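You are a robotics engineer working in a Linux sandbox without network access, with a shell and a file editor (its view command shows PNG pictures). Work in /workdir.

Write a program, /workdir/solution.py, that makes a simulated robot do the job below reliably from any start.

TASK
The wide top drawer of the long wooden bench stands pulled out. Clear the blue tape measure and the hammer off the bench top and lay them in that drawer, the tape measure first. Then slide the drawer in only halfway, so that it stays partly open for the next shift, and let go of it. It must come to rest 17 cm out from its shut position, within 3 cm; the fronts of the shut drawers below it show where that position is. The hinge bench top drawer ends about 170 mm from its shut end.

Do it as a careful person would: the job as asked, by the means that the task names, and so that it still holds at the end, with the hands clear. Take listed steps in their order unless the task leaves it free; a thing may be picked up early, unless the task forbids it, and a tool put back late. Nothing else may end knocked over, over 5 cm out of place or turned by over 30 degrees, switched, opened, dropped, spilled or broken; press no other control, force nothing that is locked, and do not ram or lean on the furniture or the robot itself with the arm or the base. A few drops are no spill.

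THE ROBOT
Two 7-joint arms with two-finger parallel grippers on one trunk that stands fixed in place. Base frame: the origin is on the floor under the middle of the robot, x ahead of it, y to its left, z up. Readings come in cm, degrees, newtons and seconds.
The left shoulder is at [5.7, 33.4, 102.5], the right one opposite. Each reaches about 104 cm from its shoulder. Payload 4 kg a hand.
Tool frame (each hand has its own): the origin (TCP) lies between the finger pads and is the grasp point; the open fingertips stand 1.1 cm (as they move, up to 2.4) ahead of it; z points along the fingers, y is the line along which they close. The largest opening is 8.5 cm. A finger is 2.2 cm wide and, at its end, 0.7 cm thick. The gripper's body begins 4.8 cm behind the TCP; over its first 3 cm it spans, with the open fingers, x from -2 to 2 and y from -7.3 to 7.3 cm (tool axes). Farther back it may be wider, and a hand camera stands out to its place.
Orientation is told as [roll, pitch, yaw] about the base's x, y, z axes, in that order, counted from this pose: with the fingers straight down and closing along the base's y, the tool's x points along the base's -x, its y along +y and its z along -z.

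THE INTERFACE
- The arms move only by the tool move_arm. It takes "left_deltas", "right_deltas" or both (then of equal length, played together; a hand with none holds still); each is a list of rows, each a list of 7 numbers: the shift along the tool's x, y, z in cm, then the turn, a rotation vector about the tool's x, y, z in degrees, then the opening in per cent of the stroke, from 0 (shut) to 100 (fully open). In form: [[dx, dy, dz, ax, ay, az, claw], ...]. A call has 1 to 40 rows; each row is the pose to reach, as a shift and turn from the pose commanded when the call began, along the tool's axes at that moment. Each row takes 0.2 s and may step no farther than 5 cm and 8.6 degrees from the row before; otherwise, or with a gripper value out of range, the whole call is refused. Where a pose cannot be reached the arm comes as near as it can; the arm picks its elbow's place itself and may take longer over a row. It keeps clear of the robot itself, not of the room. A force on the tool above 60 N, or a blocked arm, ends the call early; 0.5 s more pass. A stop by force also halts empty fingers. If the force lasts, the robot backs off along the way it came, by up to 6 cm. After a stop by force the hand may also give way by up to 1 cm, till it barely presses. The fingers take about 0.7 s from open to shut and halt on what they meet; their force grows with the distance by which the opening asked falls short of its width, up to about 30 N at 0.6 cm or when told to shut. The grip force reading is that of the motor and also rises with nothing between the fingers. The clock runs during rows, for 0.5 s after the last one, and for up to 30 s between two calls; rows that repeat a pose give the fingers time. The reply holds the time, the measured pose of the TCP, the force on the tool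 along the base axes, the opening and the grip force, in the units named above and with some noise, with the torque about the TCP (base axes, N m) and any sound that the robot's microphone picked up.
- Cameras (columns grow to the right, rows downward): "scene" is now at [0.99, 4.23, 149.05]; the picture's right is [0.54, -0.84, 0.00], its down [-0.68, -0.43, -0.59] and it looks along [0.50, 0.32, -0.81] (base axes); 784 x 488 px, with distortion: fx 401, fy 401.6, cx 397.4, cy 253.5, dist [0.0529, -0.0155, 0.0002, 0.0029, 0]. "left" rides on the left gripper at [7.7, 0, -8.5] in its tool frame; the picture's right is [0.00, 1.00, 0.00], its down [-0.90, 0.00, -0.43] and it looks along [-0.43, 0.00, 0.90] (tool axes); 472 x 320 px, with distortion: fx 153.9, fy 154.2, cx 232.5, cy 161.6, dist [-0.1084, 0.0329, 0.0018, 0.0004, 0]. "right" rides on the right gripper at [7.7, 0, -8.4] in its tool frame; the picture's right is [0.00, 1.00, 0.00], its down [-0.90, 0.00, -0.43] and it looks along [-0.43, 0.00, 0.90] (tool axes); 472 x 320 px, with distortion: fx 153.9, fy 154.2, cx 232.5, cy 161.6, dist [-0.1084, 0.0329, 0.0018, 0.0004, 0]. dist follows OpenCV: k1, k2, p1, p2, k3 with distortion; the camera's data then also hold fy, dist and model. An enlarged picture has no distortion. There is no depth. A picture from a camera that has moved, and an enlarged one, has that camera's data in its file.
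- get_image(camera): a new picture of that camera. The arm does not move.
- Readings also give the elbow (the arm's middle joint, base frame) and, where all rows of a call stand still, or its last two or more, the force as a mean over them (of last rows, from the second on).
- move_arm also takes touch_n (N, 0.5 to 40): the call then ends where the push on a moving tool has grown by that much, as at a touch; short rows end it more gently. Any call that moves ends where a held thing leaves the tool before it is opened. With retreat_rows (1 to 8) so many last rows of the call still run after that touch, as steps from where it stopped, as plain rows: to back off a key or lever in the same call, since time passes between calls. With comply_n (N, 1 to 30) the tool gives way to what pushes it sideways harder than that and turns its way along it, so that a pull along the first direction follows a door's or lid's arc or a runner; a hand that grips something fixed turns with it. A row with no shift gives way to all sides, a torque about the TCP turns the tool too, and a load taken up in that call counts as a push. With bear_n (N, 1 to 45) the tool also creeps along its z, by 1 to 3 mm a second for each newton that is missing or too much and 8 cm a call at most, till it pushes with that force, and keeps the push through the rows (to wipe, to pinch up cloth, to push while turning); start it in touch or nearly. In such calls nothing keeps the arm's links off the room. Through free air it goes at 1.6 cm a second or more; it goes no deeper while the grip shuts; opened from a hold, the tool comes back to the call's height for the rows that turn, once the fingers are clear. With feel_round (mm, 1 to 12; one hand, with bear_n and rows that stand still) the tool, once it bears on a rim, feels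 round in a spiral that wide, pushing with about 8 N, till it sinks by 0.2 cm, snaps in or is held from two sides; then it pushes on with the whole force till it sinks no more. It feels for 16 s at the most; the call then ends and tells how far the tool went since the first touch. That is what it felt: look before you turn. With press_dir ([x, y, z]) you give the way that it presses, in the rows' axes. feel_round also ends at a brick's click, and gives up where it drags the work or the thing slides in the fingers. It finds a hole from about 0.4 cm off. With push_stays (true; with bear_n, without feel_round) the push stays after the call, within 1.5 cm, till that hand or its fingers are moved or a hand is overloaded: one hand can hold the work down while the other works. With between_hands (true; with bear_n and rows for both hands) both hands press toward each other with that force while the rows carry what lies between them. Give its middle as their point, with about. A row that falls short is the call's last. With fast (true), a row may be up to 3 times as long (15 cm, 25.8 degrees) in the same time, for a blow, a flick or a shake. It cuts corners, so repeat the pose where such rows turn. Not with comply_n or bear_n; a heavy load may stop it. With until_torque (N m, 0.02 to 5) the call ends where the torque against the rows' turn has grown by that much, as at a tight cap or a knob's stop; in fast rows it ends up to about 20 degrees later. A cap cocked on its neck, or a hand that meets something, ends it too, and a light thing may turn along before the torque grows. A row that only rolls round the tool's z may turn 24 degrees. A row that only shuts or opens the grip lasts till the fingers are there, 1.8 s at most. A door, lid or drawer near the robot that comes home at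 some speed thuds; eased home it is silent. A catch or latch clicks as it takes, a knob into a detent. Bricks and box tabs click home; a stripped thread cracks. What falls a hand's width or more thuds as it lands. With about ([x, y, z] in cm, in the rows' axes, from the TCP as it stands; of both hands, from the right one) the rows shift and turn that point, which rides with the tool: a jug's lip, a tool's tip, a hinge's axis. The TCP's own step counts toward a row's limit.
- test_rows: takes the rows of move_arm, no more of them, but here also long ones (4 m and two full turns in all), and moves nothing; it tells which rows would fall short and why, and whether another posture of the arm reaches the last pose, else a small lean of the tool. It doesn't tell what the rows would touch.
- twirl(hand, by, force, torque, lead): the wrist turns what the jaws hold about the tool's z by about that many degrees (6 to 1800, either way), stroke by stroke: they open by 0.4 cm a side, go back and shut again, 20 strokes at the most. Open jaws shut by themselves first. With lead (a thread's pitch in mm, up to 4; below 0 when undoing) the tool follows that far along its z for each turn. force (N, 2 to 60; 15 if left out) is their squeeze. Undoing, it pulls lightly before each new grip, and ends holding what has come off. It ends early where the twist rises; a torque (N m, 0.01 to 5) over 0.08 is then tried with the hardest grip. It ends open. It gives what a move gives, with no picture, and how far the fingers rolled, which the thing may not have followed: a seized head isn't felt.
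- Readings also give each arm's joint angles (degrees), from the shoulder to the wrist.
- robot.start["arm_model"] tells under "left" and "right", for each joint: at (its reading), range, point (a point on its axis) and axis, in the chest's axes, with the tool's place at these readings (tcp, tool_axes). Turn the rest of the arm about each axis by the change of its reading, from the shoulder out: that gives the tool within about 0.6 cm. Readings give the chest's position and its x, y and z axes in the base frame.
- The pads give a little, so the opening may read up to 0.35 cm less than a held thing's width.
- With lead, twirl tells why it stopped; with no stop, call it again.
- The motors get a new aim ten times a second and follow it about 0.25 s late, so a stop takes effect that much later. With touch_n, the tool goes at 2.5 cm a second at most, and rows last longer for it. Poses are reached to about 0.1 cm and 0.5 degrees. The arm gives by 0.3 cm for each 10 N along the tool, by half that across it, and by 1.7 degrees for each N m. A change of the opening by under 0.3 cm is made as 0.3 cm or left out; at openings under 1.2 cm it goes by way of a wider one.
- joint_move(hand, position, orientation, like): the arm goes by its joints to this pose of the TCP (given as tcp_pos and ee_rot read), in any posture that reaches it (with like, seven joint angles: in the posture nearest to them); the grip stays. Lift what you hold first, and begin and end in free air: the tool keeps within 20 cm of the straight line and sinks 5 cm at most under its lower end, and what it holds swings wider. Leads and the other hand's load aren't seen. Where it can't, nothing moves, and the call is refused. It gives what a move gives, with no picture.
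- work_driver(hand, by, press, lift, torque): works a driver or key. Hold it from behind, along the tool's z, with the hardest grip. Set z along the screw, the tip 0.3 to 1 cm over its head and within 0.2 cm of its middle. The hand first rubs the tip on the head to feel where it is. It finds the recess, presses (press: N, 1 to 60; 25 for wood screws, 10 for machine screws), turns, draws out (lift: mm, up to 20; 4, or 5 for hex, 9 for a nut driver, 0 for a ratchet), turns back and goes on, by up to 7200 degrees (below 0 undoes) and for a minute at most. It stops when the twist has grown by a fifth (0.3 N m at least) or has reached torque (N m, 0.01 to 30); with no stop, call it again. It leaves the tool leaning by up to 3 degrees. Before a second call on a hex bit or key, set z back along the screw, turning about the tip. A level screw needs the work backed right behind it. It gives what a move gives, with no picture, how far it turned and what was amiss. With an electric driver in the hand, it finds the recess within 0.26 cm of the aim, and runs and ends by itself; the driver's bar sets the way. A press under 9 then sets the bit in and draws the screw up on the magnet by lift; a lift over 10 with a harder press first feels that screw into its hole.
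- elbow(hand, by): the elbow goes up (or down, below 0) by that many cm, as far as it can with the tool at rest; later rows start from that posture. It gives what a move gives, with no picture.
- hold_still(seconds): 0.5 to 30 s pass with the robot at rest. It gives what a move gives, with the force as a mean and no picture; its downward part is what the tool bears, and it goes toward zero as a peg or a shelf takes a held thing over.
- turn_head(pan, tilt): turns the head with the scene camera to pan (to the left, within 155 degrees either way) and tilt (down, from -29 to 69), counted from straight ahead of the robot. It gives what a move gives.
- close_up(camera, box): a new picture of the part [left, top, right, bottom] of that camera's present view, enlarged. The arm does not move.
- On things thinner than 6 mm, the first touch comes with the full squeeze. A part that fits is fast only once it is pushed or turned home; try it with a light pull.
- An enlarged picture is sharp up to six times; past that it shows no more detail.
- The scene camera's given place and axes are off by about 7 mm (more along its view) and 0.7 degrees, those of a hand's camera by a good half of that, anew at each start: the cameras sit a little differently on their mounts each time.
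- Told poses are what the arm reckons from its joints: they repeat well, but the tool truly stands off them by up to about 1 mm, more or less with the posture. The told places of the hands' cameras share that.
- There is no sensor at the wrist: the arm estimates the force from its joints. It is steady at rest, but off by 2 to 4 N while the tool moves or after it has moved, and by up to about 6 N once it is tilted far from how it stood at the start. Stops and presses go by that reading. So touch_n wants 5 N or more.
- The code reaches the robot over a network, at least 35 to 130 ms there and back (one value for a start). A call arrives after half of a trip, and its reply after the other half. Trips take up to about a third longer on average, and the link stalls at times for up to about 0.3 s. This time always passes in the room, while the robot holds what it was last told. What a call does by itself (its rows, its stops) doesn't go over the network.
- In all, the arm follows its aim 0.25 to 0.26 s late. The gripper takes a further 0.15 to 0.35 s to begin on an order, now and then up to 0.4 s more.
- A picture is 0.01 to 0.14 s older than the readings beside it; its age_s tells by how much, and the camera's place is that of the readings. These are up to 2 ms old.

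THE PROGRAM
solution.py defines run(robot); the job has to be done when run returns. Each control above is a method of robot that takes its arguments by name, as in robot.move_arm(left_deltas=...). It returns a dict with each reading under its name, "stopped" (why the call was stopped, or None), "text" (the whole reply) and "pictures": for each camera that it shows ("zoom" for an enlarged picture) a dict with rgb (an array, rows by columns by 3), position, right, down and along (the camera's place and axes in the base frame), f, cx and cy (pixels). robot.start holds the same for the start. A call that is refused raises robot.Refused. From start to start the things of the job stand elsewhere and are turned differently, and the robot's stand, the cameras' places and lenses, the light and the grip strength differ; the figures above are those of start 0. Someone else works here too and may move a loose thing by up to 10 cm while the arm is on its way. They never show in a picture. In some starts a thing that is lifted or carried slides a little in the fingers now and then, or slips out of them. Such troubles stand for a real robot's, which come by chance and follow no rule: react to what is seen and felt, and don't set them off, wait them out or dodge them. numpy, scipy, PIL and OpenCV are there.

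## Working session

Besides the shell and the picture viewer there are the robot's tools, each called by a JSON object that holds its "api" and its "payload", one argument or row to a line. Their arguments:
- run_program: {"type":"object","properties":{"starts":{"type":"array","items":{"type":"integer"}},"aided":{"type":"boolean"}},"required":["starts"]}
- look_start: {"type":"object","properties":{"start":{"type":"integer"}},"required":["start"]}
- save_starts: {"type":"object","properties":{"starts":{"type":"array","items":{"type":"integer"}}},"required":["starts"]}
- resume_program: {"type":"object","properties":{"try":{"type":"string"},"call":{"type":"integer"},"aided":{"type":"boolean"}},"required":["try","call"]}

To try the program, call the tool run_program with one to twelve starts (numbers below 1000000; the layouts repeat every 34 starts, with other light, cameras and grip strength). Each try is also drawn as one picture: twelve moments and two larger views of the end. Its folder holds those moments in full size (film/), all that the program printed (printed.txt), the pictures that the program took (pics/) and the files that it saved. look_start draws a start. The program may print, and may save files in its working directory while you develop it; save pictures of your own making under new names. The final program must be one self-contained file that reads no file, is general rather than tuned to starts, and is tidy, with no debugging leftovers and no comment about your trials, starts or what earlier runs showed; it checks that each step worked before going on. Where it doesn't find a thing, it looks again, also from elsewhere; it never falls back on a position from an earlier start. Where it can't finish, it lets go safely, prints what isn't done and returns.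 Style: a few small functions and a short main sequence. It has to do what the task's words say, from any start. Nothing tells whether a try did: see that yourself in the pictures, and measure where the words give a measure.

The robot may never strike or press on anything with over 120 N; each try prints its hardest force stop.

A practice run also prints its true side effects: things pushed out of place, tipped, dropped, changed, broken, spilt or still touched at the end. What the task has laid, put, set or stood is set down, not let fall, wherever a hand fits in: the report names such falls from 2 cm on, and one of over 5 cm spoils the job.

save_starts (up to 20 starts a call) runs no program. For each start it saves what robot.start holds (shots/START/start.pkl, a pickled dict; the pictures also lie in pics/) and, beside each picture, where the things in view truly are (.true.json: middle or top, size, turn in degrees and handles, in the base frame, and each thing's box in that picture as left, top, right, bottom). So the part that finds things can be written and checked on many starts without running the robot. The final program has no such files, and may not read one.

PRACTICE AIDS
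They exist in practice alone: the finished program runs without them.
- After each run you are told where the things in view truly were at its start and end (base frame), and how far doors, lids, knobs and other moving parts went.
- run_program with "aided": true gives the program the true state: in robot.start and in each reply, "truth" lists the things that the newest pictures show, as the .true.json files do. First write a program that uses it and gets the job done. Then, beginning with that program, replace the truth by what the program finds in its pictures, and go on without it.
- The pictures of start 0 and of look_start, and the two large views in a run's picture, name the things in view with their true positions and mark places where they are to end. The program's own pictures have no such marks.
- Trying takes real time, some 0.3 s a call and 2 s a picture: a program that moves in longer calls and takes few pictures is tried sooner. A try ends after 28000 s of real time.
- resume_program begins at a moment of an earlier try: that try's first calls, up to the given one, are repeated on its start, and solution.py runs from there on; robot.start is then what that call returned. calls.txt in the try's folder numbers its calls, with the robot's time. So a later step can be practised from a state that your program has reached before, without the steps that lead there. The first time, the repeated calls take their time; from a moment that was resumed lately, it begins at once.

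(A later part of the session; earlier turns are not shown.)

```bash
cd /workdir; python3 -c "
import pickle,json,glob
for i in range(34):
    try: s=pickle.load(open(f'shots/{i}/start.pkl','rb'))
    except Exception as e: continue
    th={}
    for c in ['scene','left','right']:
        for t in json.load(open(f'shots/{i}/pics/000_{c}.true.json'))['things']:
            th.setdefault(t['name']+str(t.get('centre')),t)
    print(i,s['left_tcp_pos'],s['left_ee_rot'],s['right_tcp_pos'],s['right_ee_rot'],s['head pan, tilt'],s['chest position'])
    for t in th.values():
        print('    ',{k:v for k,v in t.items() if k not in('box','moves')})
"
```

```text
0 [31.7, 48.14, 115.31] [0.0, 0.0, 0.0] [37.55, 2.32, 108.9] [0.0, 0.0, -0.1] [32.7, 53.7] [0.0, -0.0, 102.49]
     {'name': 'tape measure', 'centre': [69.8, 51.6, 91.7], 'size': [7.6, 3.4, 7.1], 'yaw': -120.0, 'tilt': 90, 'foot_top_z': [90.0, 93.4]}
     {'name': 'hinge bench top drawer inside', 'top': [62.5, 67.0, 73.2], 'size': [84.4, 52.8], 'yaw': -90.0}
     {'name': 'hammer', 'centre': [74.6, 36.7, 91.5], 'size': [31.0, 10.6, 3.1], 'yaw': 0.0, 'tilt': 0, 'foot_top_z': [89.9, 93.1], 'handles': [[67.7, 36.8, 91.2]]}
     {'name': 'hinge bench top drawer', 'centre': [56.3, 67.0, 75.7], 'handles': [[29.8, 67.0, 79.3]], 'axis': [-1.0, 0.0, 0.0], 'now': 33.0, 'shut_open': [0.0, 42.9]}
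     {'name': 'steel cup hinge', 'centre': [74.9, 15.0, 90.8], 'size': [9.7, 3.4, 1.6], 'yaw': 153.0, 'tilt': 0, 'foot_top_z': [90.0, 91.6]}
     {'name': 'steel cup hinge', 'centre': [75.1, -10.9, 90.8], 'size': [9.7, 3.4, 1.6], 'yaw': 46.0, 'tilt': 0, 'foot_top_z': [90.0, 91.6]}
1 [41.48, 47.85, 114.45] [-0.1, -0.1, 0.0] [36.98, 6.92, 114.63] [0.0, 0.0, -0.1] [44.7, 49.4] [0.0, -0.0, 102.48]
     {'name': 'tape measure', 'centre': [59.8, 51.6, 91.7], 'size': [7.6, 3.4, 7.1], 'yaw': -120.0, 'tilt': 90, 'foot_top_z': [90.0, 93.4]}
     {'name': 'hinge bench top drawer inside', 'top': [52.5, 67.0, 73.2], 'size': [84.4, 52.8], 'yaw': -90.0}
     {'name': 'hammer', 'centre': [74.5, 41.5, 91.6], 'size': [31.0, 10.6, 3.1], 'yaw': 90.0, 'tilt': 0, 'foot_top_z': [90.0, 93.1], 'handles': [[74.4, 34.5, 91.3]]}
     {'name': 'hinge bench top drawer', 'centre': [46.3, 67.0, 75.7], 'handles': [[19.8, 67.0, 79.3]], 'axis': [-1.0, 0.0, 0.0], 'now': 33.0, 'shut_open': [0.0, 42.9]}
     {'name': 'steel cup hinge', 'centre': [64.9, 15.0, 90.8], 'size': [9.7, 3.4, 1.6], 'yaw': 153.0, 'tilt': 0, 'foot_top_z': [90.0, 91.6]}
     {'name': 'steel butt hinge', 'centre': [65.0, 70.0, 90.4], 'size': [6.2, 4.6, 0.8], 'yaw': 177.0, 'tilt': 0, 'foot_top_z': [90.0, 90.8]}
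     {'name': 'steel cup hinge', 'centre': [65.1, -10.9, 90.8], 'size': [9.7, 3.4, 1.6], 'yaw': 46.0, 'tilt': 0, 'foot_top_z': [90.0, 91.6]}
     {'name': 'steel butt hinge', 'centre': [70.0, 0.0, 90.4], 'size': [6.2, 4.6, 0.8], 'yaw': 47.0, 'tilt': 0, 'foot_top_z': [90.0, 90.8]}
2 [39.95, 52.08, 111.31] [0.0, 0.0, -0.1] [37.63, 0.52, 112.3] [0.0, 0.0, -0.1] [39.2, 49.0] [-0.01, -0.01, 102.47]
     {'name': 'tape measure', 'centre': [64.8, 46.6, 91.7], 'size': [7.6, 3.4, 7.1], 'yaw': -120.0, 'tilt': 90, 'foot_top_z': [90.0, 93.4]}
     {'name': 'hinge bench top drawer inside', 'top': [57.5, 62.0, 73.2], 'size': [84.4, 52.8], 'yaw': -90.0}
     {'name': 'hammer', 'centre': [79.7, 37.7, 91.6], 'size': [31.0, 10.6, 3.1], 'yaw': -88.0, 'tilt': 0, 'foot_top_z': [90.0, 93.1], 'handles': [[79.5, 44.6, 91.3]]}
     {'name': 'hinge bench top drawer', 'centre': [51.3, 62.0, 75.7], 'handles': [[24.8, 62.0, 79.3]], 'axis': [-1.0, 0.0, 0.0], 'now': 33.0, 'shut_open': [0.0, 42.9]}
     {'name': 'steel butt hinge', 'centre': [70.0, 65.0, 90.4], 'size': [6.2, 4.6, 0.8], 'yaw': 177.0, 'tilt': 0, 'foot_top_z': [90.0, 90.8]}
     {'name': 'steel cup hinge', 'centre': [69.9, 10.0, 90.8], 'size': [9.7, 3.4, 1.6], 'yaw': 153.0, 'tilt': 0, 'foot_top_z': [90.0, 91.6]}
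     {'name': 'steel cup hinge', 'centre': [70.1, -15.9, 90.8], 'size': [9.7, 3.4, 1.6], 'yaw': 46.0, 'tilt': 0, 'foot_top_z': [90.0, 91.6]}
     {'name': 'steel butt hinge', 'centre': [75.0, -5.0, 90.4], 'size': [6.2, 4.6, 0.8], 'yaw': 47.0, 'tilt': 0, 'foot_top_z': [90.0, 90.8]}
3 [35.08, 41.59, 119.85] [0.1, 0.0, 0.1] [45.49, 6.48, 108.91] [0.0, 0.0, 0.0] [47.3, 54.8] [-0.0, -0.0, 102.47]
     {'name': 'tape measure', 'centre': [54.8, 56.6, 91.7], 'size': [7.6, 3.4, 7.1], 'yaw': -120.0, 'tilt': 90, 'foot_top_z': [90.0, 93.4]}
     {'name': 'hinge bench top drawer inside', 'top': [47.5, 72.0, 73.2], 'size': [84.4, 52.8], 'yaw': -90.0}
     {'name': 'hammer', 'centre': [67.6, 54.9, 91.6], 'size': [31.0, 10.6, 3.1], 'yaw': -88.0, 'tilt': 0, 'foot_top_z': [90.0, 93.1], 'handles': [[67.4, 61.8, 91.3]]}
     {'name': 'hinge bench top drawer', 'centre': [41.3, 72.0, 75.7], 'handles': [[14.8, 72.0, 79.3]], 'axis': [-1.0, 0.0, 0.0], 'now': 33.0, 'shut_open': [0.0, 42.9]}
     {'name': 'steel cup hinge', 'centre': [60.1, -5.9, 90.8], 'size': [9.7, 3.4, 1.6], 'yaw': 46.0, 'tilt': 0, 'foot_top_z': [90.0, 91.6]}
     {'name': 'steel cup hinge', 'centre': [59.9, 20.0, 90.8], 'size': [9.7, 3.4, 1.6], 'yaw': 153.0, 'tilt': 0, 'foot_top_z': [90.0, 91.6]}
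     {'name': 'steel butt hinge', 'centre': [65.0, 5.0, 90.4], 'size': [6.2, 4.6, 0.8], 'yaw': 47.0, 'tilt': 0, 'foot_top_z': [90.0, 90.8]}
     {'name': 'steel cup hinge', 'centre': [79.8, -2.0, 90.8], 'size': [9.7, 3.4, 1.6], 'yaw': -174.0, 'tilt': 0, 'foot_top_z': [90.0, 91.6]}
4 [40.48, 42.96, 112.93] [0.1, -0.1, 0.0] [37.6, 0.42, 108.91] [0.0, 0.0, 0.0] [35.2, 50.5] [-0.0, 0.01, 102.5]
     {'name': 'tape measure', 'centre': [64.8, 46.6, 91.7], 'size': [7.6, 3.4, 7.1], 'yaw': -120.0, 'tilt': 90, 'foot_top_z': [90.0, 93.4]}
     {'name': 'hinge bench top drawer inside', 'top': [57.5, 62.0, 73.2], 'size': [84.4, 52.8], 'yaw': -90.0}
     {'name': 'hammer', 'centre': [69.8, 31.4, 91.5], 'size': [31.0, 10.6, 3.1], 'yaw': -11.0, 'tilt': 0, 'foot_top_z': [89.9, 93.1], 'handles': [[63.0, 32.7, 91.2]]}
     {'name': 'hinge bench top drawer', 'centre': [51.3, 62.0, 75.7], 'handles': [[24.8, 62.0, 79.3]], 'axis': [-1.0, 0.0, 0.0], 'now': 33.0, 'shut_open': [0.0, 42.9]}
     {'name': 'steel cup hinge', 'centre': [69.9, 10.0, 90.8], 'size': [9.7, 3.4, 1.6], 'yaw': 153.0, 'tilt': 0, 'foot_top_z': [90.0, 91.6]}
     {'name': 'steel cup hinge', 'centre': [70.1, -15.9, 90.8], 'size': [9.7, 3.4, 1.6], 'yaw': 46.0, 'tilt': 0, 'foot_top_z': [90.0, 91.6]}
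     {'name': 'steel butt hinge', 'centre': [75.0, -5.0, 90.4], 'size': [6.2, 4.6, 0.8], 'yaw': 47.0, 'tilt': 0, 'foot_top_z': [90.0, 90.8]}
     {'name': 'steel butt hinge', 'centre': [70.0, 65.0, 90.4], 'size': [6.2, 4.6, 0.8], 'yaw': 177.0, 'tilt': 0, 'foot_top_z': [90.0, 90.8]}
5 [36.7, 55.62, 113.14] [0.1, -0.1, 0.0] [45.94, 0.53, 114.7] [-0.2, 0.0, -0.1] [34.8, 53.9] [-0.01, -0.01, 102.47]
     {'name': 'tape measure', 'centre': [64.8, 46.6, 91.7], 'size': [7.6, 3.4, 7.1], 'yaw': -120.0, 'tilt': 90, 'foot_top_z': [90.0, 93.4]}
     {'name': 'hinge bench top drawer inside', 'top': [57.5, 62.0, 73.2], 'size': [84.4, 52.8], 'yaw': -90.0}
     {'name': 'hammer', 'centre': [70.0, 29.5, 91.5], 'size': [31.0, 10.6, 3.1], 'yaw': -11.0, 'tilt': 0, 'foot_top_z': [89.9, 93.1], 'handles': [[63.2, 30.8, 91.2]]}
     {'name': 'hinge bench top drawer', 'centre': [51.3, 62.0, 75.7], 'handles': [[24.8, 62.0, 79.3]], 'axis': [-1.0, 0.0, 0.0], 'now': 33.0, 'shut_open': [0.0, 42.9]}
     {'name': 'steel cup hinge', 'centre': [69.9, 10.0, 90.8], 'size': [9.7, 3.4, 1.6], 'yaw': 153.0, 'tilt': 0, 'foot_top_z': [90.0, 91.6]}
     {'name': 'steel cup hinge', 'centre': [70.1, -15.9, 90.8], 'size': [9.7, 3.4, 1.6], 'yaw': 46.0, 'tilt': 0, 'foot_top_z': [90.0, 91.6]}
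     {'name': 'steel butt hinge', 'centre': [75.0, -5.0, 90.4], 'size': [6.2, 4.6, 0.8], 'yaw': 47.0, 'tilt': 0, 'foot_top_z': [90.0, 90.8]}
     {'name': 'steel butt hinge', 'centre': [70.0, 65.0, 90.4], 'size': [6.2, 4.6, 0.8], 'yaw': 177.0, 'tilt': 0, 'foot_top_z': [90.0, 90.8]}
6 [33.4, 42.87, 120.92] [0.0, 0.0, -0.1] [37.38, 4.22, 114.38] [0.0, 0.0, -0.1] [34.6, 52.5] [0.01, 0.02, 102.48]
     {'name': 'tape measure', 'centre': [64.8, 46.6, 91.7], 'size': [7.6, 3.4, 7.1], 'yaw': -120.0, 'tilt': 90, 'foot_top_z': [90.0, 93.4]}
     {'name': 'hinge bench top drawer inside', 'top': [57.5, 62.0, 73.2], 'size': [84.4, 52.8], 'yaw': -90.0}
     {'name': 'hammer', 'centre': [69.8, 25.1, 91.5], 'size': [31.0, 10.6, 3.1], 'yaw': -12.0, 'tilt': 0, 'foot_top_z': [89.9, 93.1], 'handles': [[63.0, 26.5, 91.2]]}
     {'name': 'hinge bench top drawer', 'centre': [51.3, 62.0, 75.7], 'handles': [[24.8, 62.0, 79.3]], 'axis': [-1.0, 0.0, 0.0], 'now': 33.0, 'shut_open': [0.0, 42.9]}
     {'name': 'steel cup hinge', 'centre': [69.9, 10.0, 90.8], 'size': [9.7, 3.4, 1.6], 'yaw': 153.0, 'tilt': 0, 'foot_top_z': [90.0, 91.6]}
7 [29.59, 45.58, 112.63] [0.0, 0.0, 0.0] [37.62, 0.43, 115.01] [0.0, 0.0, 0.0] [34.5, 53.9] [-0.0, -0.0, 102.47]
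     {'name': 'tape measure', 'centre': [64.8, 46.6, 91.7], 'size': [7.6, 3.4, 7.1], 'yaw': -120.0, 'tilt': 90, 'foot_top_z': [90.0, 93.4]}
     {'name': 'hinge bench top drawer inside', 'top': [57.5, 62.0, 73.2], 'size': [84.4, 52.8], 'yaw': -90.0}
     {'name': 'hammer', 'centre': [69.7, 32.2, 91.5], 'size': [31.0, 10.6, 3.1], 'yaw': 3.0, 'tilt': 0, 'foot_top_z': [89.9, 93.1], 'handles': [[62.7, 31.9, 91.2]]}
     {'name': 'hinge bench top drawer', 'centre': [51.3, 62.0, 75.7], 'handles': [[24.8, 62.0, 79.3]], 'axis': [-1.0, 0.0, 0.0], 'now': 33.0, 'shut_open': [0.0, 42.9]}
     {'name': 'steel cup hinge', 'centre': [69.9, 10.1, 90.8], 'size': [9.7, 3.4, 1.6], 'yaw': 153.0, 'tilt': 0, 'foot_top_z': [90.0, 91.6]}
     {'name': 'steel cup hinge', 'centre': [70.1, -15.9, 90.8], 'size': [9.7, 3.4, 1.6], 'yaw': 46.0, 'tilt': 0, 'foot_top_z': [90.0, 91.6]}
8 [43.01, 57.69, 108.92] [0.0, 0.0, -0.1] [37.33, 4.29, 108.88] [0.0, 0.0, 0.0] [34.6, 56.5] [-0.0, 0.0, 102.48]
     {'name': 'tape measure', 'centre': [64.8, 46.6, 91.7], 'size': [7.6, 3.4, 7.1], 'yaw': -120.0, 'tilt': 90, 'foot_top_z': [90.0, 93.4]}
     {'name': 'hinge bench top drawer inside', 'top': [57.5, 62.0, 73.2], 'size': [84.4, 52.8], 'yaw': -90.0}
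     {'name': 'hammer', 'centre': [77.6, 43.2, 91.6], 'size': [31.0, 10.6, 3.1], 'yaw': -87.0, 'tilt': 0, 'foot_top_z': [90.0, 93.1], 'handles': [[77.2, 50.1, 91.3]]}
     {'name': 'hinge bench top drawer', 'centre': [51.3, 62.0, 75.7], 'handles': [[24.8, 62.0, 79.3]], 'axis': [-1.0, 0.0, 0.0], 'now': 33.0, 'shut_open': [0.0, 42.9]}
     {'name': 'steel butt hinge', 'centre': [70.0, 65.0, 90.4], 'size': [6.2, 4.6, 0.8], 'yaw': 177.0, 'tilt': 0, 'foot_top_z': [90.0, 90.8]}
     {'name': 'steel cup hinge', 'centre': [69.9, 10.0, 90.8], 'size': [9.7, 3.4, 1.6], 'yaw': 153.0, 'tilt': 0, 'foot_top_z': [90.0, 91.6]}
     {'name': 'steel cup hinge', 'centre': [77.0, 70.1, 90.8], 'size': [9.7, 3.4, 1.6], 'yaw': 91.0, 'tilt': 0, 'foot_top_z': [90.0, 91.6]}
     {'name': 'steel cup hinge', 'centre': [70.1, -15.9, 90.8], 'size': [9.7, 3.4, 1.6], 'yaw': 46.0, 'tilt': 0, 'foot_top_z': [90.0, 91.6]}
     {'name': 'steel butt hinge', 'centre': [75.0, -5.0, 90.4], 'size': [6.2, 4.6, 0.8], 'yaw': 47.0, 'tilt': 0, 'foot_top_z': [90.0, 90.8]}
9 [43.37, 15.18, 112.6] [-0.1, 0.0, 0.0] [41.53, -19.67, 112.74] [0.0, 0.0, 0.0] [-6.6, 60.1] [0.01, 0.01, 102.47]
     {'name': 'tape measure', 'centre': [71.7, -12.9, 91.7], 'size': [7.6, 3.4, 7.1], 'yaw': -165.0, 'tilt': 90, 'foot_top_z': [90.0, 93.4]}
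     {'name': 'hinge bench top drawer inside', 'top': [77.4, 3.2, 73.2], 'size': [84.4, 52.8], 'yaw': -135.0}
     {'name': 'hammer', 'centre': [58.6, -32.5, 91.5], 'size': [31.0, 10.6, 3.1], 'yaw': -44.0, 'tilt': 0, 'foot_top_z': [89.9, 93.1], 'handles': [[53.7, -27.6, 91.2]]}
     {'name': 'hinge bench top drawer', 'centre': [73.0, 7.6, 75.7], 'handles': [[54.3, 26.3, 79.3]], 'axis': [-0.71, 0.71, 0.0], 'now': 33.0, 'shut_open': [0.0, 42.9]}
     {'name': 'steel cup hinge', 'centre': [49.4, -42.3, 90.8], 'size': [9.7, 3.4, 1.6], 'yaw': 108.0, 'tilt': 0, 'foot_top_z': [90.0, 91.6]}
     {'name': 'steel butt hinge', 'centre': [42.4, -56.6, 90.4], 'size': [6.2, 4.6, 0.8], 'yaw': 2.0, 'tilt': 0, 'foot_top_z': [90.0, 90.8]}
10 [31.23, 44.44, 118.76] [0.0, 0.0, 0.0] [37.44, 3.59, 114.21] [0.2, 0.0, 0.0] [31.2, 53.2] [0.02, -0.02, 102.47]
     {'name': 'tape measure', 'centre': [64.8, 51.6, 91.7], 'size': [7.6, 3.4, 7.1], 'yaw': -120.0, 'tilt': 90, 'foot_top_z': [90.0, 93.4]}
     {'name': 'hinge bench top drawer inside', 'top': [57.5, 67.0, 73.2], 'size': [84.4, 52.8], 'yaw': -90.0}
     {'name': 'hammer', 'centre': [78.8, 40.4, 91.6], 'size': [31.0, 10.6, 3.1], 'yaw': -91.0, 'tilt': 0, 'foot_top_z': [90.0, 93.1], 'handles': [[79.0, 47.4, 91.3]]}
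     {'name': 'hinge bench top drawer', 'centre': [51.3, 67.0, 75.7], 'handles': [[24.8, 67.0, 79.3]], 'axis': [-1.0, 0.0, 0.0], 'now': 33.0, 'shut_open': [0.0, 42.9]}
     {'name': 'steel cup hinge', 'centre': [69.9, 15.1, 90.8], 'size': [9.7, 3.4, 1.6], 'yaw': 153.0, 'tilt': 0, 'foot_top_z': [90.0, 91.6]}
     {'name': 'steel cup hinge', 'centre': [70.1, -10.9, 90.8], 'size': [9.7, 3.4, 1.6], 'yaw': 46.0, 'tilt': 0, 'foot_top_z': [90.0, 91.6]}
     {'name': 'steel butt hinge', 'centre': [75.0, 0.0, 90.4], 'size': [6.2, 4.6, 0.8], 'yaw': 47.0, 'tilt': 0, 'foot_top_z': [90.0, 90.8]}
11 [37.62, 39.21, 117.44] [0.0, 0.0, -0.1] [37.17, 6.15, 114.81] [0.0, 0.0, -0.1] [36.1, 56.6] [0.01, 0.0, 102.5]
     {'name': 'tape measure', 'centre': [59.8, 51.6, 91.7], 'size': [7.6, 3.4, 7.1], 'yaw': -120.0, 'tilt': 90, 'foot_top_z': [90.0, 93.4]}
     {'name': 'hinge bench top drawer inside', 'top': [52.5, 67.0, 73.2], 'size': [84.4, 52.8], 'yaw': -90.0}
     {'name': 'hammer', 'centre': [74.2, 39.6, 91.6], 'size': [31.0, 10.6, 3.1], 'yaw': 93.0, 'tilt': 0, 'foot_top_z': [90.0, 93.1], 'handles': [[74.5, 32.6, 91.3]]}
     {'name': 'hinge bench top drawer', 'centre': [46.3, 67.0, 75.7], 'handles': [[19.8, 67.0, 79.3]], 'axis': [-1.0, 0.0, 0.0], 'now': 33.0, 'shut_open': [0.0, 42.9]}
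     {'name': 'steel cup hinge', 'centre': [64.9, 15.0, 90.8], 'size': [9.7, 3.4, 1.6], 'yaw': 153.0, 'tilt': 0, 'foot_top_z': [90.0, 91.6]}
     {'name': 'steel cup hinge', 'centre': [65.1, -10.9, 90.8], 'size': [9.7, 3.4, 1.6], 'yaw': 46.0, 'tilt': 0, 'foot_top_z': [90.0, 91.6]}
     {'name': 'steel butt hinge', 'centre': [70.0, 0.0, 90.4], 'size': [6.2, 4.6, 0.8], 'yaw': 47.0, 'tilt': 0, 'foot_top_z': [90.0, 90.8]}
12 [31.09, 44.58, 121.8] [0.0, 0.0, 0.0] [37.57, 2.39, 114.45] [0.1, 0.1, 0.0] [52.4, 57.1] [0.02, 0.0, 102.48]
     {'name': 'tape measure', 'centre': [59.8, 51.6, 91.7], 'size': [7.6, 3.4, 7.1], 'yaw': -120.0, 'tilt': 90, 'foot_top_z': [90.0, 93.4]}
     {'name': 'hinge bench top drawer inside', 'top': [52.5, 67.0, 73.2], 'size': [84.4, 52.8], 'yaw': -90.0}
     {'name': 'hammer', 'centre': [72.4, 41.3, 91.6], 'size': [31.0, 10.6, 3.1], 'yaw': 89.0, 'tilt': 0, 'foot_top_z': [90.0, 93.1], 'handles': [[72.3, 34.3, 91.3]]}
     {'name': 'hinge bench top drawer', 'centre': [46.3, 67.0, 75.7], 'handles': [[19.8, 67.0, 79.3]], 'axis': [-1.0, 0.0, 0.0], 'now': 33.0, 'shut_open': [0.0, 42.9]}
     {'name': 'steel cup hinge', 'centre': [64.9, 15.1, 90.8], 'size': [9.7, 3.4, 1.6], 'yaw': 153.0, 'tilt': 0, 'foot_top_z': [90.0, 91.6]}
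     {'name': 'steel cup hinge', 'centre': [65.1, -10.9, 90.8], 'size': [9.7, 3.4, 1.6], 'yaw': 46.0, 'tilt': 0, 'foot_top_z': [90.0, 91.6]}
     {'name': 'steel butt hinge', 'centre': [70.0, 0.0, 90.4], 'size': [6.2, 4.6, 0.8], 'yaw': 47.0, 'tilt': 0, 'foot_top_z': [90.0, 90.8]}
13 [37.75, 39.14, 118.54] [0.0, 0.0, 0.0] [37.59, 1.29, 115.27] [0.1, 0.0, 0.0] [43.0, 59.6] [0.01, -0.01, 102.49]
     {'name': 'tape measure', 'centre': [54.8, 56.6, 91.7], 'size': [7.6, 3.4, 7.1], 'yaw': -120.0, 'tilt': 90, 'foot_top_z': [90.0, 93.4]}
< truncated lines 109-172 >
...inside', 'top': [52.5, 67.0, 73.2], 'size': [84.4, 52.8], 'yaw': -90.0}
     {'name': 'hammer', 'centre': [73.4, 37.4, 91.6], 'size': [31.0, 10.6, 3.1], 'yaw': -91.0, 'tilt': 0, 'foot_top_z': [90.0, 93.1], 'handles': [[73.6, 44.3, 91.3]]}
     {'name': 'hinge bench top drawer', 'centre': [46.3, 67.0, 75.7], 'handles': [[19.8, 67.0, 79.3]], 'axis': [-1.0, 0.0, 0.0], 'now': 33.0, 'shut_open': [0.0, 42.9]}
     {'name': 'steel cup hinge', 'centre': [64.9, 15.0, 90.8], 'size': [9.7, 3.4, 1.6], 'yaw': 153.0, 'tilt': 0, 'foot_top_z': [90.0, 91.6]}
     {'name': 'steel cup hinge', 'centre': [65.1, -10.9, 90.8], 'size': [9.7, 3.4, 1.6], 'yaw': 46.0, 'tilt': 0, 'foot_top_z': [90.0, 91.6]}
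     {'name': 'steel butt hinge', 'centre': [70.0, 0.0, 90.4], 'size': [6.2, 4.6, 0.8], 'yaw': 47.0, 'tilt': 0, 'foot_top_z': [90.0, 90.8]}
     {'name': 'steel butt hinge', 'centre': [65.0, 70.0, 90.4], 'size': [6.2, 4.6, 0.8], 'yaw': 177.0, 'tilt': 0, 'foot_top_z': [90.0, 90.8]}
22 [36.1, 40.63, 117.74] [0.0, 0.0, 0.0] [45.45, 7.15, 108.98] [0.0, -0.1, 0.0] [47.8, 51.8] [0.01, -0.0, 102.47]
     {'name': 'tape measure', 'centre': [64.8, 46.6, 91.7], 'size': [7.6, 3.4, 7.1], 'yaw': -120.0, 'tilt': 90, 'foot_top_z': [90.0, 93.4]}
     {'name': 'hinge bench top drawer inside', 'top': [57.5, 62.0, 73.2], 'size': [84.4, 52.8], 'yaw': -90.0}
     {'name': 'hammer', 'centre': [70.7, 29.3, 91.5], 'size': [31.0, 10.6, 3.1], 'yaw': -12.0, 'tilt': 0, 'foot_top_z': [90.0, 93.1], 'handles': [[63.9, 30.8, 91.2]]}
     {'name': 'hinge bench top drawer', 'centre': [51.3, 62.0, 75.7], 'handles': [[24.8, 62.0, 79.3]], 'axis': [-1.0, 0.0, 0.0], 'now': 33.0, 'shut_open': [0.0, 42.9]}
     {'name': 'steel cup hinge', 'centre': [69.9, 10.0, 90.8], 'size': [9.7, 3.4, 1.6], 'yaw': 153.0, 'tilt': 0, 'foot_top_z': [90.0, 91.6]}
     {'name': 'steel butt hinge', 'centre': [75.0, -5.0, 90.4], 'size': [6.2, 4.6, 0.8], 'yaw': 47.0, 'tilt': 0, 'foot_top_z': [90.0, 90.8]}
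     {'name': 'steel cup hinge', 'centre': [70.1, -15.9, 90.8], 'size': [9.7, 3.4, 1.6], 'yaw': 46.0, 'tilt': 0, 'foot_top_z': [90.0, 91.6]}
23 [35.97, 40.74, 115.67] [0.0, -0.1, 0.0] [45.39, 7.47, 111.8] [0.0, 0.0, -0.1] [49.6, 48.3] [0.0, 0.0, 102.49]
     {'name': 'tape measure', 'centre': [59.8, 51.6, 91.7], 'size': [7.6, 3.4, 7.1], 'yaw': -120.0, 'tilt': 90, 'foot_top_z': [90.0, 93.4]}
     {'name': 'hinge bench top drawer inside', 'top': [52.5, 67.0, 73.2], 'size': [84.4, 52.8], 'yaw': -90.0}
     {'name': 'hammer', 'centre': [73.1, 43.9, 91.6], 'size': [31.0, 10.6, 3.1], 'yaw': 90.0, 'tilt': 0, 'foot_top_z': [90.0, 93.1], 'handles': [[73.1, 36.9, 91.3]]}
     {'name': 'hinge bench top drawer', 'centre': [46.3, 67.0, 75.7], 'handles': [[19.8, 67.0, 79.3]], 'axis': [-1.0, 0.0, 0.0], 'now': 33.0, 'shut_open': [0.0, 42.9]}
     {'name': 'steel cup hinge', 'centre': [64.9, 15.0, 90.8], 'size': [9.7, 3.4, 1.6], 'yaw': 153.0, 'tilt': 0, 'foot_top_z': [90.0, 91.6]}
     {'name': 'steel butt hinge', 'centre': [70.0, 0.0, 90.4], 'size': [6.2, 4.6, 0.8], 'yaw': 47.0, 'tilt': 0, 'foot_top_z': [90.0, 90.8]}
     {'name': 'steel cup hinge', 'centre': [65.1, -10.9, 90.8], 'size': [9.7, 3.4, 1.6], 'yaw': 46.0, 'tilt': 0, 'foot_top_z': [90.0, 91.6]}
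24 [39.58, 48.64, 113.92] [0.0, 0.0, -0.1] [45.21, 8.42, 108.88] [0.0, 0.0, -0.1] [38.6, 45.8] [-0.01, 0.0, 102.47]
     {'name': 'tape measure', 'centre': [64.8, 46.6, 91.7], 'size': [7.6, 3.4, 7.1], 'yaw': -120.0, 'tilt': 90, 'foot_top_z': [90.0, 93.4]}
     {'name': 'hinge bench top drawer inside', 'top': [57.5, 62.0, 73.2], 'size': [84.4, 52.8], 'yaw': -90.0}
     {'name': 'hammer', 'centre': [78.0, 33.2, 91.6], 'size': [31.0, 10.6, 3.1], 'yaw': -84.0, 'tilt': 0, 'foot_top_z': [90.0, 93.1], 'handles': [[77.3, 40.1, 91.3]]}
     {'name': 'hinge bench top drawer', 'centre': [51.3, 62.0, 75.7], 'handles': [[24.8, 62.0, 79.3]], 'axis': [-1.0, 0.0, 0.0], 'now': 33.0, 'shut_open': [0.0, 42.9]}
     {'name': 'steel cup hinge', 'centre': [69.9, 10.0, 90.8], 'size': [9.7, 3.4, 1.6], 'yaw': 153.0, 'tilt': 0, 'foot_top_z': [90.0, 91.6]}
     {'name': 'steel butt hinge', 'centre': [75.0, -5.0, 90.4], 'size': [6.2, 4.6, 0.8], 'yaw': 47.0, 'tilt': 0, 'foot_top_z': [90.0, 90.8]}
     {'name': 'steel cup hinge', 'centre': [70.1, -15.9, 90.8], 'size': [9.7, 3.4, 1.6], 'yaw': 46.0, 'tilt': 0, 'foot_top_z': [90.0, 91.6]}
     {'name': 'steel butt hinge', 'centre': [70.0, 65.0, 90.4], 'size': [6.2, 4.6, 0.8], 'yaw': 177.0, 'tilt': 0, 'foot_top_z': [90.0, 90.8]}
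25 [41.18, 47.22, 112.09] [0.0, 0.1, -0.1] [45.24, 8.29, 112.14] [0.0, 0.0, -0.1] [45.9, 55.4] [0.01, -0.01, 102.47]
     {'name': 'tape measure', 'centre': [59.8, 51.6, 91.7], 'size': [7.6, 3.4, 7.1], 'yaw': -120.0, 'tilt': 90, 'foot_top_z': [90.0, 93.4]}
     {'name': 'hinge bench top drawer inside', 'top': [52.5, 67.0, 73.2], 'size': [84.4, 52.8], 'yaw': -90.0}
     {'name': 'hammer', 'centre': [73.0, 41.1, 91.6], 'size': [31.0, 10.6, 3.1], 'yaw': -93.0, 'tilt': 0, 'foot_top_z': [90.0, 93.1], 'handles': [[73.4, 48.0, 91.3]]}
     {'name': 'hinge bench top drawer', 'centre': [46.3, 67.0, 75.7], 'handles': [[19.8, 67.0, 79.3]], 'axis': [-1.0, 0.0, 0.0], 'now': 33.0, 'shut_open': [0.0, 42.9]}
     {'name': 'steel cup hinge', 'centre': [64.9, 15.0, 90.8], 'size': [9.7, 3.4, 1.6], 'yaw': 153.0, 'tilt': 0, 'foot_top_z': [90.0, 91.6]}
     {'name': 'steel butt hinge', 'centre': [70.0, 0.0, 90.4], 'size': [6.2, 4.6, 0.8], 'yaw': 47.0, 'tilt': 0, 'foot_top_z': [90.0, 90.8]}
     {'name': 'steel cup hinge', 'centre': [65.1, -10.9, 90.8], 'size': [9.7, 3.4, 1.6], 'yaw': 46.0, 'tilt': 0, 'foot_top_z': [90.0, 91.6]}
     {'name': 'steel butt hinge', 'centre': [65.0, 70.0, 90.4], 'size': [6.2, 4.6, 0.8], 'yaw': 177.0, 'tilt': 0, 'foot_top_z': [90.0, 90.8]}
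26 [39.41, 48.73, 114.65] [0.0, 0.0, -0.1] [37.42, 3.72, 113.29] [0.1, 0.0, -0.1] [38.9, 42.1] [0.01, -0.01, 102.46]
     {'name': 'tape measure', 'centre': [69.8, 51.6, 91.7], 'size': [7.6, 3.4, 7.1], 'yaw': -120.0, 'tilt': 90, 'foot_top_z': [90.0, 93.4]}
     {'name': 'hinge bench top drawer inside', 'top': [62.5, 67.0, 73.2], 'size': [84.4, 52.8], 'yaw': -90.0}
     {'name': 'hammer', 'centre': [75.5, 27.9, 91.5], 'size': [31.0, 10.6, 3.1], 'yaw': 24.0, 'tilt': 0, 'foot_top_z': [90.0, 93.1], 'handles': [[69.1, 25.0, 91.3]]}
     {'name': 'hinge bench top drawer', 'centre': [56.3, 67.0, 75.7], 'handles': [[29.8, 67.0, 79.3]], 'axis': [-1.0, 0.0, 0.0], 'now': 33.0, 'shut_open': [0.0, 42.9]}
27 [42.46, 44.87, 111.32] [0.1, 0.1, 0.2] [37.37, 4.01, 111.94] [-0.1, -0.1, 0.1] [34.8, 58.1] [-0.0, -0.0, 102.5]
     {'name': 'tape measure', 'centre': [59.8, 51.6, 91.7], 'size': [7.6, 3.4, 7.1], 'yaw': -120.0, 'tilt': 90, 'foot_top_z': [90.0, 93.4]}
     {'name': 'hinge bench top drawer inside', 'top': [52.5, 67.0, 73.2], 'size': [84.4, 52.8], 'yaw': -90.0}
     {'name': 'hammer', 'centre': [64.8, 32.8, 91.5], 'size': [31.0, 10.6, 3.1], 'yaw': 8.0, 'tilt': 0, 'foot_top_z': [89.9, 93.1], 'handles': [[57.9, 31.8, 91.2]]}
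     {'name': 'hinge bench top drawer', 'centre': [46.3, 67.0, 75.7], 'handles': [[19.8, 67.0, 79.3]], 'axis': [-1.0, 0.0, 0.0], 'now': 33.0, 'shut_open': [0.0, 42.9]}
     {'name': 'steel cup hinge', 'centre': [64.9, 15.0, 90.8], 'size': [9.7, 3.4, 1.6], 'yaw': 153.0, 'tilt': 0, 'foot_top_z': [90.0, 91.6]}
     {'name': 'steel cup hinge', 'centre': [65.1, -10.9, 90.8], 'size': [9.7, 3.4, 1.6], 'yaw': 46.0, 'tilt': 0, 'foot_top_z': [90.0, 91.6]}
     {'name': 'steel butt hinge', 'centre': [70.0, 0.0, 90.4], 'size': [6.2, 4.6, 0.8], 'yaw': 47.0, 'tilt': 0, 'foot_top_z': [90.0, 90.8]}
     {'name': 'steel butt hinge', 'centre': [65.0, 70.0, 90.4], 'size': [6.2, 4.6, 0.8], 'yaw': 177.0, 'tilt': 0, 'foot_top_z': [90.0, 90.8]}
28 [36.72, 40.12, 118.25] [0.0, 0.0, 0.0] [37.62, 0.73, 115.12] [0.1, 0.0, 0.0] [50.7, 49.3] [-0.01, -0.01, 102.48]
     {'name': 'tape measure', 'centre': [59.8, 51.6, 91.7], 'size': [7.6, 3.4, 7.1], 'yaw': -120.0, 'tilt': 90, 'foot_top_z': [90.0, 93.4]}
     {'name': 'hinge bench top drawer inside', 'top': [52.5, 67.0, 73.2], 'size': [84.4, 52.8], 'yaw': -90.0}
     {'name': 'hammer', 'centre': [77.0, 38.0, 91.6], 'size': [31.0, 10.6, 3.1], 'yaw': -165.0, 'tilt': 0, 'foot_top_z': [90.0, 93.1], 'handles': [[83.8, 39.8, 91.3]]}
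     {'name': 'hinge bench top drawer', 'centre': [46.3, 67.0, 75.7], 'handles': [[19.8, 67.0, 79.3]], 'axis': [-1.0, 0.0, 0.0], 'now': 33.0, 'shut_open': [0.0, 42.9]}
     {'name': 'steel cup hinge', 'centre': [65.1, -10.9, 90.8], 'size': [9.7, 3.4, 1.6], 'yaw': 46.0, 'tilt': 0, 'foot_top_z': [90.0, 91.6]}
     {'name': 'steel cup hinge', 'centre': [64.9, 15.1, 90.8], 'size': [9.7, 3.4, 1.6], 'yaw': 153.0, 'tilt': 0, 'foot_top_z': [90.0, 91.6]}
     {'name': 'steel butt hinge', 'centre': [70.0, 0.0, 90.4], 'size': [6.2, 4.6, 0.8], 'yaw': 47.0, 'tilt': 0, 'foot_top_z': [90.0, 90.8]}
29 [42.94, 45.71, 113.35] [0.0, 0.0, 0.0] [37.65, 1.29, 108.94] [0.0, -0.1, 0.0] [22.7, 54.4] [-0.01, -0.01, 102.5]
     {'name': 'tape measure', 'centre': [64.8, 46.6, 91.7], 'size': [7.6, 3.4, 7.1], 'yaw': -120.0, 'tilt': 90, 'foot_top_z': [90.0, 93.4]}
     {'name': 'hinge bench top drawer inside', 'top': [57.5, 62.0, 73.2], 'size': [84.4, 52.8], 'yaw': -90.0}
     {'name': 'hammer', 'centre': [82.0, 33.0, 91.6], 'size': [31.0, 10.6, 3.1], 'yaw': -165.0, 'tilt': 0, 'foot_top_z': [90.0, 93.1], 'handles': [[88.8, 34.8, 91.3]]}
     {'name': 'hinge bench top drawer', 'centre': [51.3, 62.0, 75.7], 'handles': [[24.8, 62.0, 79.3]], 'axis': [-1.0, 0.0, 0.0], 'now': 33.0, 'shut_open': [0.0, 42.9]}
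     {'name': 'steel cup hinge', 'centre': [69.9, 10.1, 90.8], 'size': [9.7, 3.4, 1.6], 'yaw': 153.0, 'tilt': 0, 'foot_top_z': [90.0, 91.6]}
     {'name': 'steel butt hinge', 'centre': [70.0, 65.0, 90.4], 'size': [6.2, 4.6, 0.8], 'yaw': 177.0, 'tilt': 0, 'foot_top_z': [90.0, 90.8]}
     {'name': 'steel cup hinge', 'centre': [70.1, -15.9, 90.8], 'size': [9.7, 3.4, 1.6], 'yaw': 46.0, 'tilt': 0, 'foot_top_z': [90.0, 91.6]}
     {'name': 'steel butt hinge', 'centre': [75.0, -5.0, 90.4], 'size': [6.2, 4.6, 0.8], 'yaw': 47.0, 'tilt': 0, 'foot_top_z': [90.0, 90.8]}
30 [39.55, 43.8, 113.77] [0.0, 0.0, 0.0] [45.38, 7.55, 112.51] [0.1, 0.0, -0.1] [43.7, 57.8] [-0.01, -0.01, 102.48]
     {'name': 'tape measure', 'centre': [64.8, 46.6, 91.7], 'size': [7.6, 3.4, 7.1], 'yaw': -120.0, 'tilt': 90, 'foot_top_z': [90.0, 93.4]}
     {'name': 'hinge bench top drawer inside', 'top': [57.5, 62.0, 73.2], 'size': [84.4, 52.8], 'yaw': -90.0}
     {'name': 'hammer', 'centre': [82.0, 33.0, 91.6], 'size': [31.0, 10.6, 3.1], 'yaw': -165.0, 'tilt': 0, 'foot_top_z': [90.0, 93.1], 'handles': [[88.8, 34.7, 91.3]]}
     {'name': 'hinge bench top drawer', 'centre': [51.3, 62.0, 75.7], 'handles': [[24.8, 62.0, 79.3]], 'axis': [-1.0, 0.0, 0.0], 'now': 33.0, 'shut_open': [0.0, 42.9]}
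     {'name': 'steel cup hinge', 'centre': [69.9, 10.0, 90.8], 'size': [9.7, 3.4, 1.6], 'yaw': 153.0, 'tilt': 0, 'foot_top_z': [90.0, 91.6]}
     {'name': 'steel butt hinge', 'centre': [75.0, -5.0, 90.4], 'size': [6.2, 4.6, 0.8], 'yaw': 47.0, 'tilt': 0, 'foot_top_z': [90.0, 90.8]}
     {'name': 'steel cup hinge', 'centre': [70.1, -15.9, 90.8], 'size': [9.7, 3.4, 1.6], 'yaw': 46.0, 'tilt': 0, 'foot_top_z': [90.0, 91.6]}
     {'name': 'steel butt hinge', 'centre': [70.0, 65.0, 90.4], 'size': [6.2, 4.6, 0.8], 'yaw': 177.0, 'tilt': 0, 'foot_top_z': [90.0, 90.8]}
31 [29.76, 45.46, 117.35] [0.0, -0.1, -0.1] [37.31, 4.95, 108.91] [0.0, 0.0, -0.1] [36.3, 55.2] [-0.01, 0.01, 102.47]
     {'name': 'tape measure', 'centre': [64.8, 46.6, 91.7], 'size': [7.6, 3.4, 7.1], 'yaw': -120.0, 'tilt': 90, 'foot_top_z': [90.0, 93.4]}
     {'name': 'hinge bench top drawer inside', 'top': [57.5, 62.0, 73.2], 'size': [84.4, 52.8], 'yaw': -90.0}
     {'name': 'hammer', 'centre': [82.0, 33.0, 91.6], 'size': [31.0, 10.6, 3.1], 'yaw': -165.0, 'tilt': 0, 'foot_top_z': [90.0, 93.1], 'handles': [[88.8, 34.7, 91.3]]}
     {'name': 'hinge bench top drawer', 'centre': [51.3, 62.0, 75.7], 'handles': [[24.8, 62.0, 79.3]], 'axis': [-1.0, 0.0, 0.0], 'now': 33.0, 'shut_open': [0.0, 42.9]}
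     {'name': 'steel cup hinge', 'centre': [69.9, 10.0, 90.8], 'size': [9.7, 3.4, 1.6], 'yaw': 153.0, 'tilt': 0, 'foot_top_z': [90.0, 91.6]}
     {'name': 'steel cup hinge', 'centre': [70.1, -15.9, 90.8], 'size': [9.7, 3.4, 1.6], 'yaw': 46.0, 'tilt': 0, 'foot_top_z': [90.0, 91.6]}
     {'name': 'steel butt hinge', 'centre': [75.0, -5.0, 90.4], 'size': [6.2, 4.6, 0.8], 'yaw': 47.0, 'tilt': 0, 'foot_top_z': [90.0, 90.8]}
32 [40.02, 48.29, 113.39] [0.0, 0.0, 0.0] [37.44, 3.73, 108.9] [0.0, 0.0, -0.1] [24.4, 47.6] [-0.01, -0.01, 102.48]
     {'name': 'tape measure', 'centre': [64.8, 46.6, 91.7], 'size': [7.6, 3.4, 7.1], 'yaw': -120.0, 'tilt': 90, 'foot_top_z': [90.0, 93.4]}
     {'name': 'hinge bench top drawer inside', 'top': [57.5, 62.0, 73.2], 'size': [84.4, 52.8], 'yaw': -90.0}
     {'name': 'hammer', 'centre': [82.0, 33.0, 91.6], 'size': [31.0, 10.6, 3.1], 'yaw': -165.0, 'tilt': 0, 'foot_top_z': [90.0, 93.1], 'handles': [[88.8, 34.7, 91.3]]}
     {'name': 'hinge bench top drawer', 'centre': [51.3, 62.0, 75.7], 'handles': [[24.8, 62.0, 79.3]], 'axis': [-1.0, 0.0, 0.0], 'now': 33.0, 'shut_open': [0.0, 42.9]}
     {'name': 'steel cup hinge', 'centre': [69.9, 10.0, 90.8], 'size': [9.7, 3.4, 1.6], 'yaw': 153.0, 'tilt': 0, 'foot_top_z': [90.0, 91.6]}
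     {'name': 'steel butt hinge', 'centre': [70.0, 65.0, 90.4], 'size': [6.2, 4.6, 0.8], 'yaw': 177.0, 'tilt': 0, 'foot_top_z': [90.0, 90.8]}
     {'name': 'steel cup hinge', 'centre': [70.1, -15.9, 90.8], 'size': [9.7, 3.4, 1.6], 'yaw': 46.0, 'tilt': 0, 'foot_top_z': [90.0, 91.6]}
     {'name': 'steel butt hinge', 'centre': [75.0, -5.0, 90.4], 'size': [6.2, 4.6, 0.8], 'yaw': 47.0, 'tilt': 0, 'foot_top_z': [90.0, 90.8]}
33 [34.5, 41.94, 117.67] [0.0, 0.0, -0.1] [37.6, 2.1, 108.88] [-0.1, 0.0, -0.1] [23.5, 49.4] [0.01, -0.01, 102.48]
     {'name': 'tape measure', 'centre': [64.8, 46.6, 91.7], 'size': [7.6, 3.4, 7.1], 'yaw': -120.0, 'tilt': 90, 'foot_top_z': [90.0, 93.4]}
     {'name': 'hinge bench top drawer inside', 'top': [57.5, 62.0, 73.2], 'size': [84.4, 52.8], 'yaw': -90.0}
     {'name': 'hammer', 'centre': [82.0, 33.0, 91.6], 'size': [31.0, 10.6, 3.1], 'yaw': -165.0, 'tilt': 0, 'foot_top_z': [90.0, 93.1], 'handles': [[88.8, 34.7, 91.3]]}
     {'name': 'hinge bench top drawer', 'centre': [51.3, 62.0, 75.7], 'handles': [[24.8, 62.0, 79.3]], 'axis': [-1.0, 0.0, 0.0], 'now': 33.0, 'shut_open': [0.0, 42.9]}
     {'name': 'steel cup hinge', 'centre': [69.9, 10.0, 90.8], 'size': [9.7, 3.4, 1.6], 'yaw': 153.0, 'tilt': 0, 'foot_top_z': [90.0, 91.6]}
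     {'name': 'steel cup hinge', 'centre': [70.1, -15.9, 90.8], 'size': [9.7, 3.4, 1.6], 'yaw': 46.0, 'tilt': 0, 'foot_top_z': [90.0, 91.6]}
     {'name': 'steel butt hinge', 'centre': [75.0, -5.0, 90.4], 'size': [6.2, 4.6, 0.8], 'yaw': 47.0, 'tilt': 0, 'foot_top_z': [90.0, 90.8]}
```

```bash
cd /workdir; mkdir -p dev; cat > dev/tab.py <<'E'
import pickle,json,glob,numpy as np
def truth(i):
    th={}
    for c in ['scene','left','right']:
        for t in json.load(open(f'/workdir/shots/{i}/pics/000_{c}.true.json'))['things']:
            th.setdefault(t['name'],t)
    return th
if __name__=='__main__':
  for i in range(34):
    s=pickle.load(open(f'shots/{i}/start.pkl','rb'))
    th=truth(i)
    d=th['hinge bench top drawer'];t=th['tape measure'];h=th['hammer']
    a=-np.array(d['axis'][:2]);a/=np.linalg.norm(a); l=np.array([-a[1],a[0]]);H=np.array(d['handles'][0][:2])
    rel=lambda p: np.round([(np.array(p[:2])-H)@a,(np.array(p[:2])-H)@l],1).tolist()
    yd=round(np.degrees(np.arctan2(a[1],a[0])))
    print(i,'H',d['handles'][0][:2],yd,d['now'],'| tape',t['centre'][:2],t['yaw']-yd,rel(t['centre']),'| ham',h['centre'][:2],h['yaw']-yd,rel(h['centre']),'| L',np.round(s['left_tcp_pos']).tolist())
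E
python3 dev/tab.py
python3 -c "
from PIL import Image
for k in range(3):
    W=Image.new('RGB',(784*3,488*4))
    for j in range(12):
        i=k*12+j
        if i<34: W.paste(Image.open(f'shots/{i}/pics/000_scene.png'),(784*(j%3),488*(j//3)))
    W.save(f'dev/m{k}.png')
"
```

```text
0 H [29.8, 67.0] 0 33.0 | tape [69.8, 51.6] -120.0 [40.0, -15.4] | ham [74.6, 36.7] 0.0 [44.8, -30.3] | L [32.0, 48.0, 115.0]
1 H [19.8, 67.0] 0 33.0 | tape [59.8, 51.6] -120.0 [40.0, -15.4] | ham [74.5, 41.5] 90.0 [54.7, -25.5] | L [41.0, 48.0, 114.0]
2 H [24.8, 62.0] 0 33.0 | tape [64.8, 46.6] -120.0 [40.0, -15.4] | ham [79.7, 37.7] -88.0 [54.9, -24.3] | L [40.0, 52.0, 111.0]
3 H [14.8, 72.0] 0 33.0 | tape [54.8, 56.6] -120.0 [40.0, -15.4] | ham [67.6, 54.9] -88.0 [52.8, -17.1] | L [35.0, 42.0, 120.0]
4 H [24.8, 62.0] 0 33.0 | tape [64.8, 46.6] -120.0 [40.0, -15.4] | ham [69.8, 31.4] -11.0 [45.0, -30.6] | L [40.0, 43.0, 113.0]
5 H [24.8, 62.0] 0 33.0 | tape [64.8, 46.6] -120.0 [40.0, -15.4] | ham [70.0, 29.5] -11.0 [45.2, -32.5] | L [37.0, 56.0, 113.0]
6 H [24.8, 62.0] 0 33.0 | tape [64.8, 46.6] -120.0 [40.0, -15.4] | ham [69.8, 25.1] -12.0 [45.0, -36.9] | L [33.0, 43.0, 121.0]
7 H [24.8, 62.0] 0 33.0 | tape [64.8, 46.6] -120.0 [40.0, -15.4] | ham [69.7, 32.2] 3.0 [44.9, -29.8] | L [30.0, 46.0, 113.0]
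8 H [24.8, 62.0] 0 33.0 | tape [64.8, 46.6] -120.0 [40.0, -15.4] | ham [77.6, 43.2] -87.0 [52.8, -18.8] | L [43.0, 58.0, 109.0]
9 H [54.3, 26.3] -45 33.0 | tape [71.7, -12.9] -120.0 [40.0, -15.4] | ham [58.6, -32.5] 1.0 [44.6, -38.5] | L [43.0, 15.0, 113.0]
10 H [24.8, 67.0] 0 33.0 | tape [64.8, 51.6] -120.0 [40.0, -15.4] | ham [78.8, 40.4] -91.0 [54.0, -26.6] | L [31.0, 44.0, 119.0]
11 H [19.8, 67.0] 0 33.0 | tape [59.8, 51.6] -120.0 [40.0, -15.4] | ham [74.2, 39.6] 93.0 [54.4, -27.4] | L [38.0, 39.0, 117.0]
12 H [19.8, 67.0] 0 33.0 | tape [59.8, 51.6] -120.0 [40.0, -15.4] | ham [72.4, 41.3] 89.0 [52.6, -25.7] | L [31.0, 45.0, 122.0]
13 H [14.8, 72.0] 0 33.0 | tape [54.8, 56.6] -120.0 [40.0, -15.4] | ham [59.8, 37.4] 8.0 [45.0, -34.6] | L [38.0, 39.0, 119.0]
14 H [24.8, 62.0] 0 33.0 | tape [64.8, 46.6] -120.0 [40.0, -15.4] | ham [69.7, 21.0] -1.0 [44.9, -41.0] | L [31.0, 45.0, 116.0]
15 H [29.8, 67.0] 0 33.0 | tape [69.8, 51.6] -120.0 [40.0, -15.4] | ham [81.4, 38.2] -90.0 [51.6, -28.8] | L [38.0, 39.0, 118.0]
16 H [19.8, 67.0] 0 33.0 | tape [59.8, 51.6] -120.0 [40.0, -15.4] | ham [72.7, 43.7] 92.0 [52.9, -23.3] | L [36.0, 41.0, 119.0]
17 H [19.8, 67.0] 0 33.0 | tape [59.8, 51.6] -120.0 [40.0, -15.4] | ham [65.2, 30.3] -14.0 [45.4, -36.7] | L [41.0, 48.0, 115.0]
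18 H [24.8, 62.0] 0 33.0 | tape [64.8, 46.6] -120.0 [40.0, -15.4] | ham [76.7, 30.7] -89.0 [51.9, -31.3] | L [35.0, 42.0, 117.0]
19 H [24.8, 62.0] 0 33.0 | tape [64.8, 46.6] -120.0 [40.0, -15.4] | ham [78.1, 33.6] -89.0 [53.3, -28.4] | L [33.0, 43.0, 121.0]
20 H [14.8, 72.0] 0 33.0 | tape [54.8, 56.6] -120.0 [40.0, -15.4] | ham [67.8, 40.7] -90.0 [53.0, -31.3] | L [35.0, 42.0, 119.0]
21 H [19.8, 67.0] 0 33.0 | tape [59.8, 51.6] -120.0 [40.0, -15.4] | ham [73.4, 37.4] -91.0 [53.6, -29.6] | L [41.0, 49.0, 114.0]
22 H [24.8, 62.0] 0 33.0 | tape [64.8, 46.6] -120.0 [40.0, -15.4] | ham [70.7, 29.3] -12.0 [45.9, -32.7] | L [36.0, 41.0, 118.0]
23 H [19.8, 67.0] 0 33.0 | tape [59.8, 51.6] -120.0 [40.0, -15.4] | ham [73.1, 43.9] 90.0 [53.3, -23.1] | L [36.0, 41.0, 116.0]
24 H [24.8, 62.0] 0 33.0 | tape [64.8, 46.6] -120.0 [40.0, -15.4] | ham [78.0, 33.2] -84.0 [53.2, -28.8] | L [40.0, 49.0, 114.0]
25 H [19.8, 67.0] 0 33.0 | tape [59.8, 51.6] -120.0 [40.0, -15.4] | ham [73.0, 41.1] -93.0 [53.2, -25.9] | L [41.0, 47.0, 112.0]
26 H [29.8, 67.0] 0 33.0 | tape [69.8, 51.6] -120.0 [40.0, -15.4] | ham [75.5, 27.9] 24.0 [45.7, -39.1] | L [39.0, 49.0, 115.0]
27 H [19.8, 67.0] 0 33.0 | tape [59.8, 51.6] -120.0 [40.0, -15.4] | ham [64.8, 32.8] 8.0 [45.0, -34.2] | L [42.0, 45.0, 111.0]
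28 H [19.8, 67.0] 0 33.0 | tape [59.8, 51.6] -120.0 [40.0, -15.4] | ham [77.0, 38.0] -165.0 [57.2, -29.0] | L [37.0, 40.0, 118.0]
29 H [24.8, 62.0] 0 33.0 | tape [64.8, 46.6] -120.0 [40.0, -15.4] | ham [82.0, 33.0] -165.0 [57.2, -29.0] | L [43.0, 46.0, 113.0]
30 H [24.8, 62.0] 0 33.0 | tape [64.8, 46.6] -120.0 [40.0, -15.4] | ham [82.0, 33.0] -165.0 [57.2, -29.0] | L [40.0, 44.0, 114.0]
31 H [24.8, 62.0] 0 33.0 | tape [64.8, 46.6] -120.0 [40.0, -15.4] | ham [82.0, 33.0] -165.0 [57.2, -29.0] | L [30.0, 45.0, 117.0]
32 H [24.8, 62.0] 0 33.0 | tape [64.8, 46.6] -120.0 [40.0, -15.4] | ham [82.0, 33.0] -165.0 [57.2, -29.0] | L [40.0, 48.0, 113.0]
33 H [24.8, 62.0] 0 33.0 | tape [64.8, 46.6] -120.0 [40.0, -15.4] | ham [82.0, 33.0] -165.0 [57.2, -29.0] | L [34.0, 42.0, 118.0]
```

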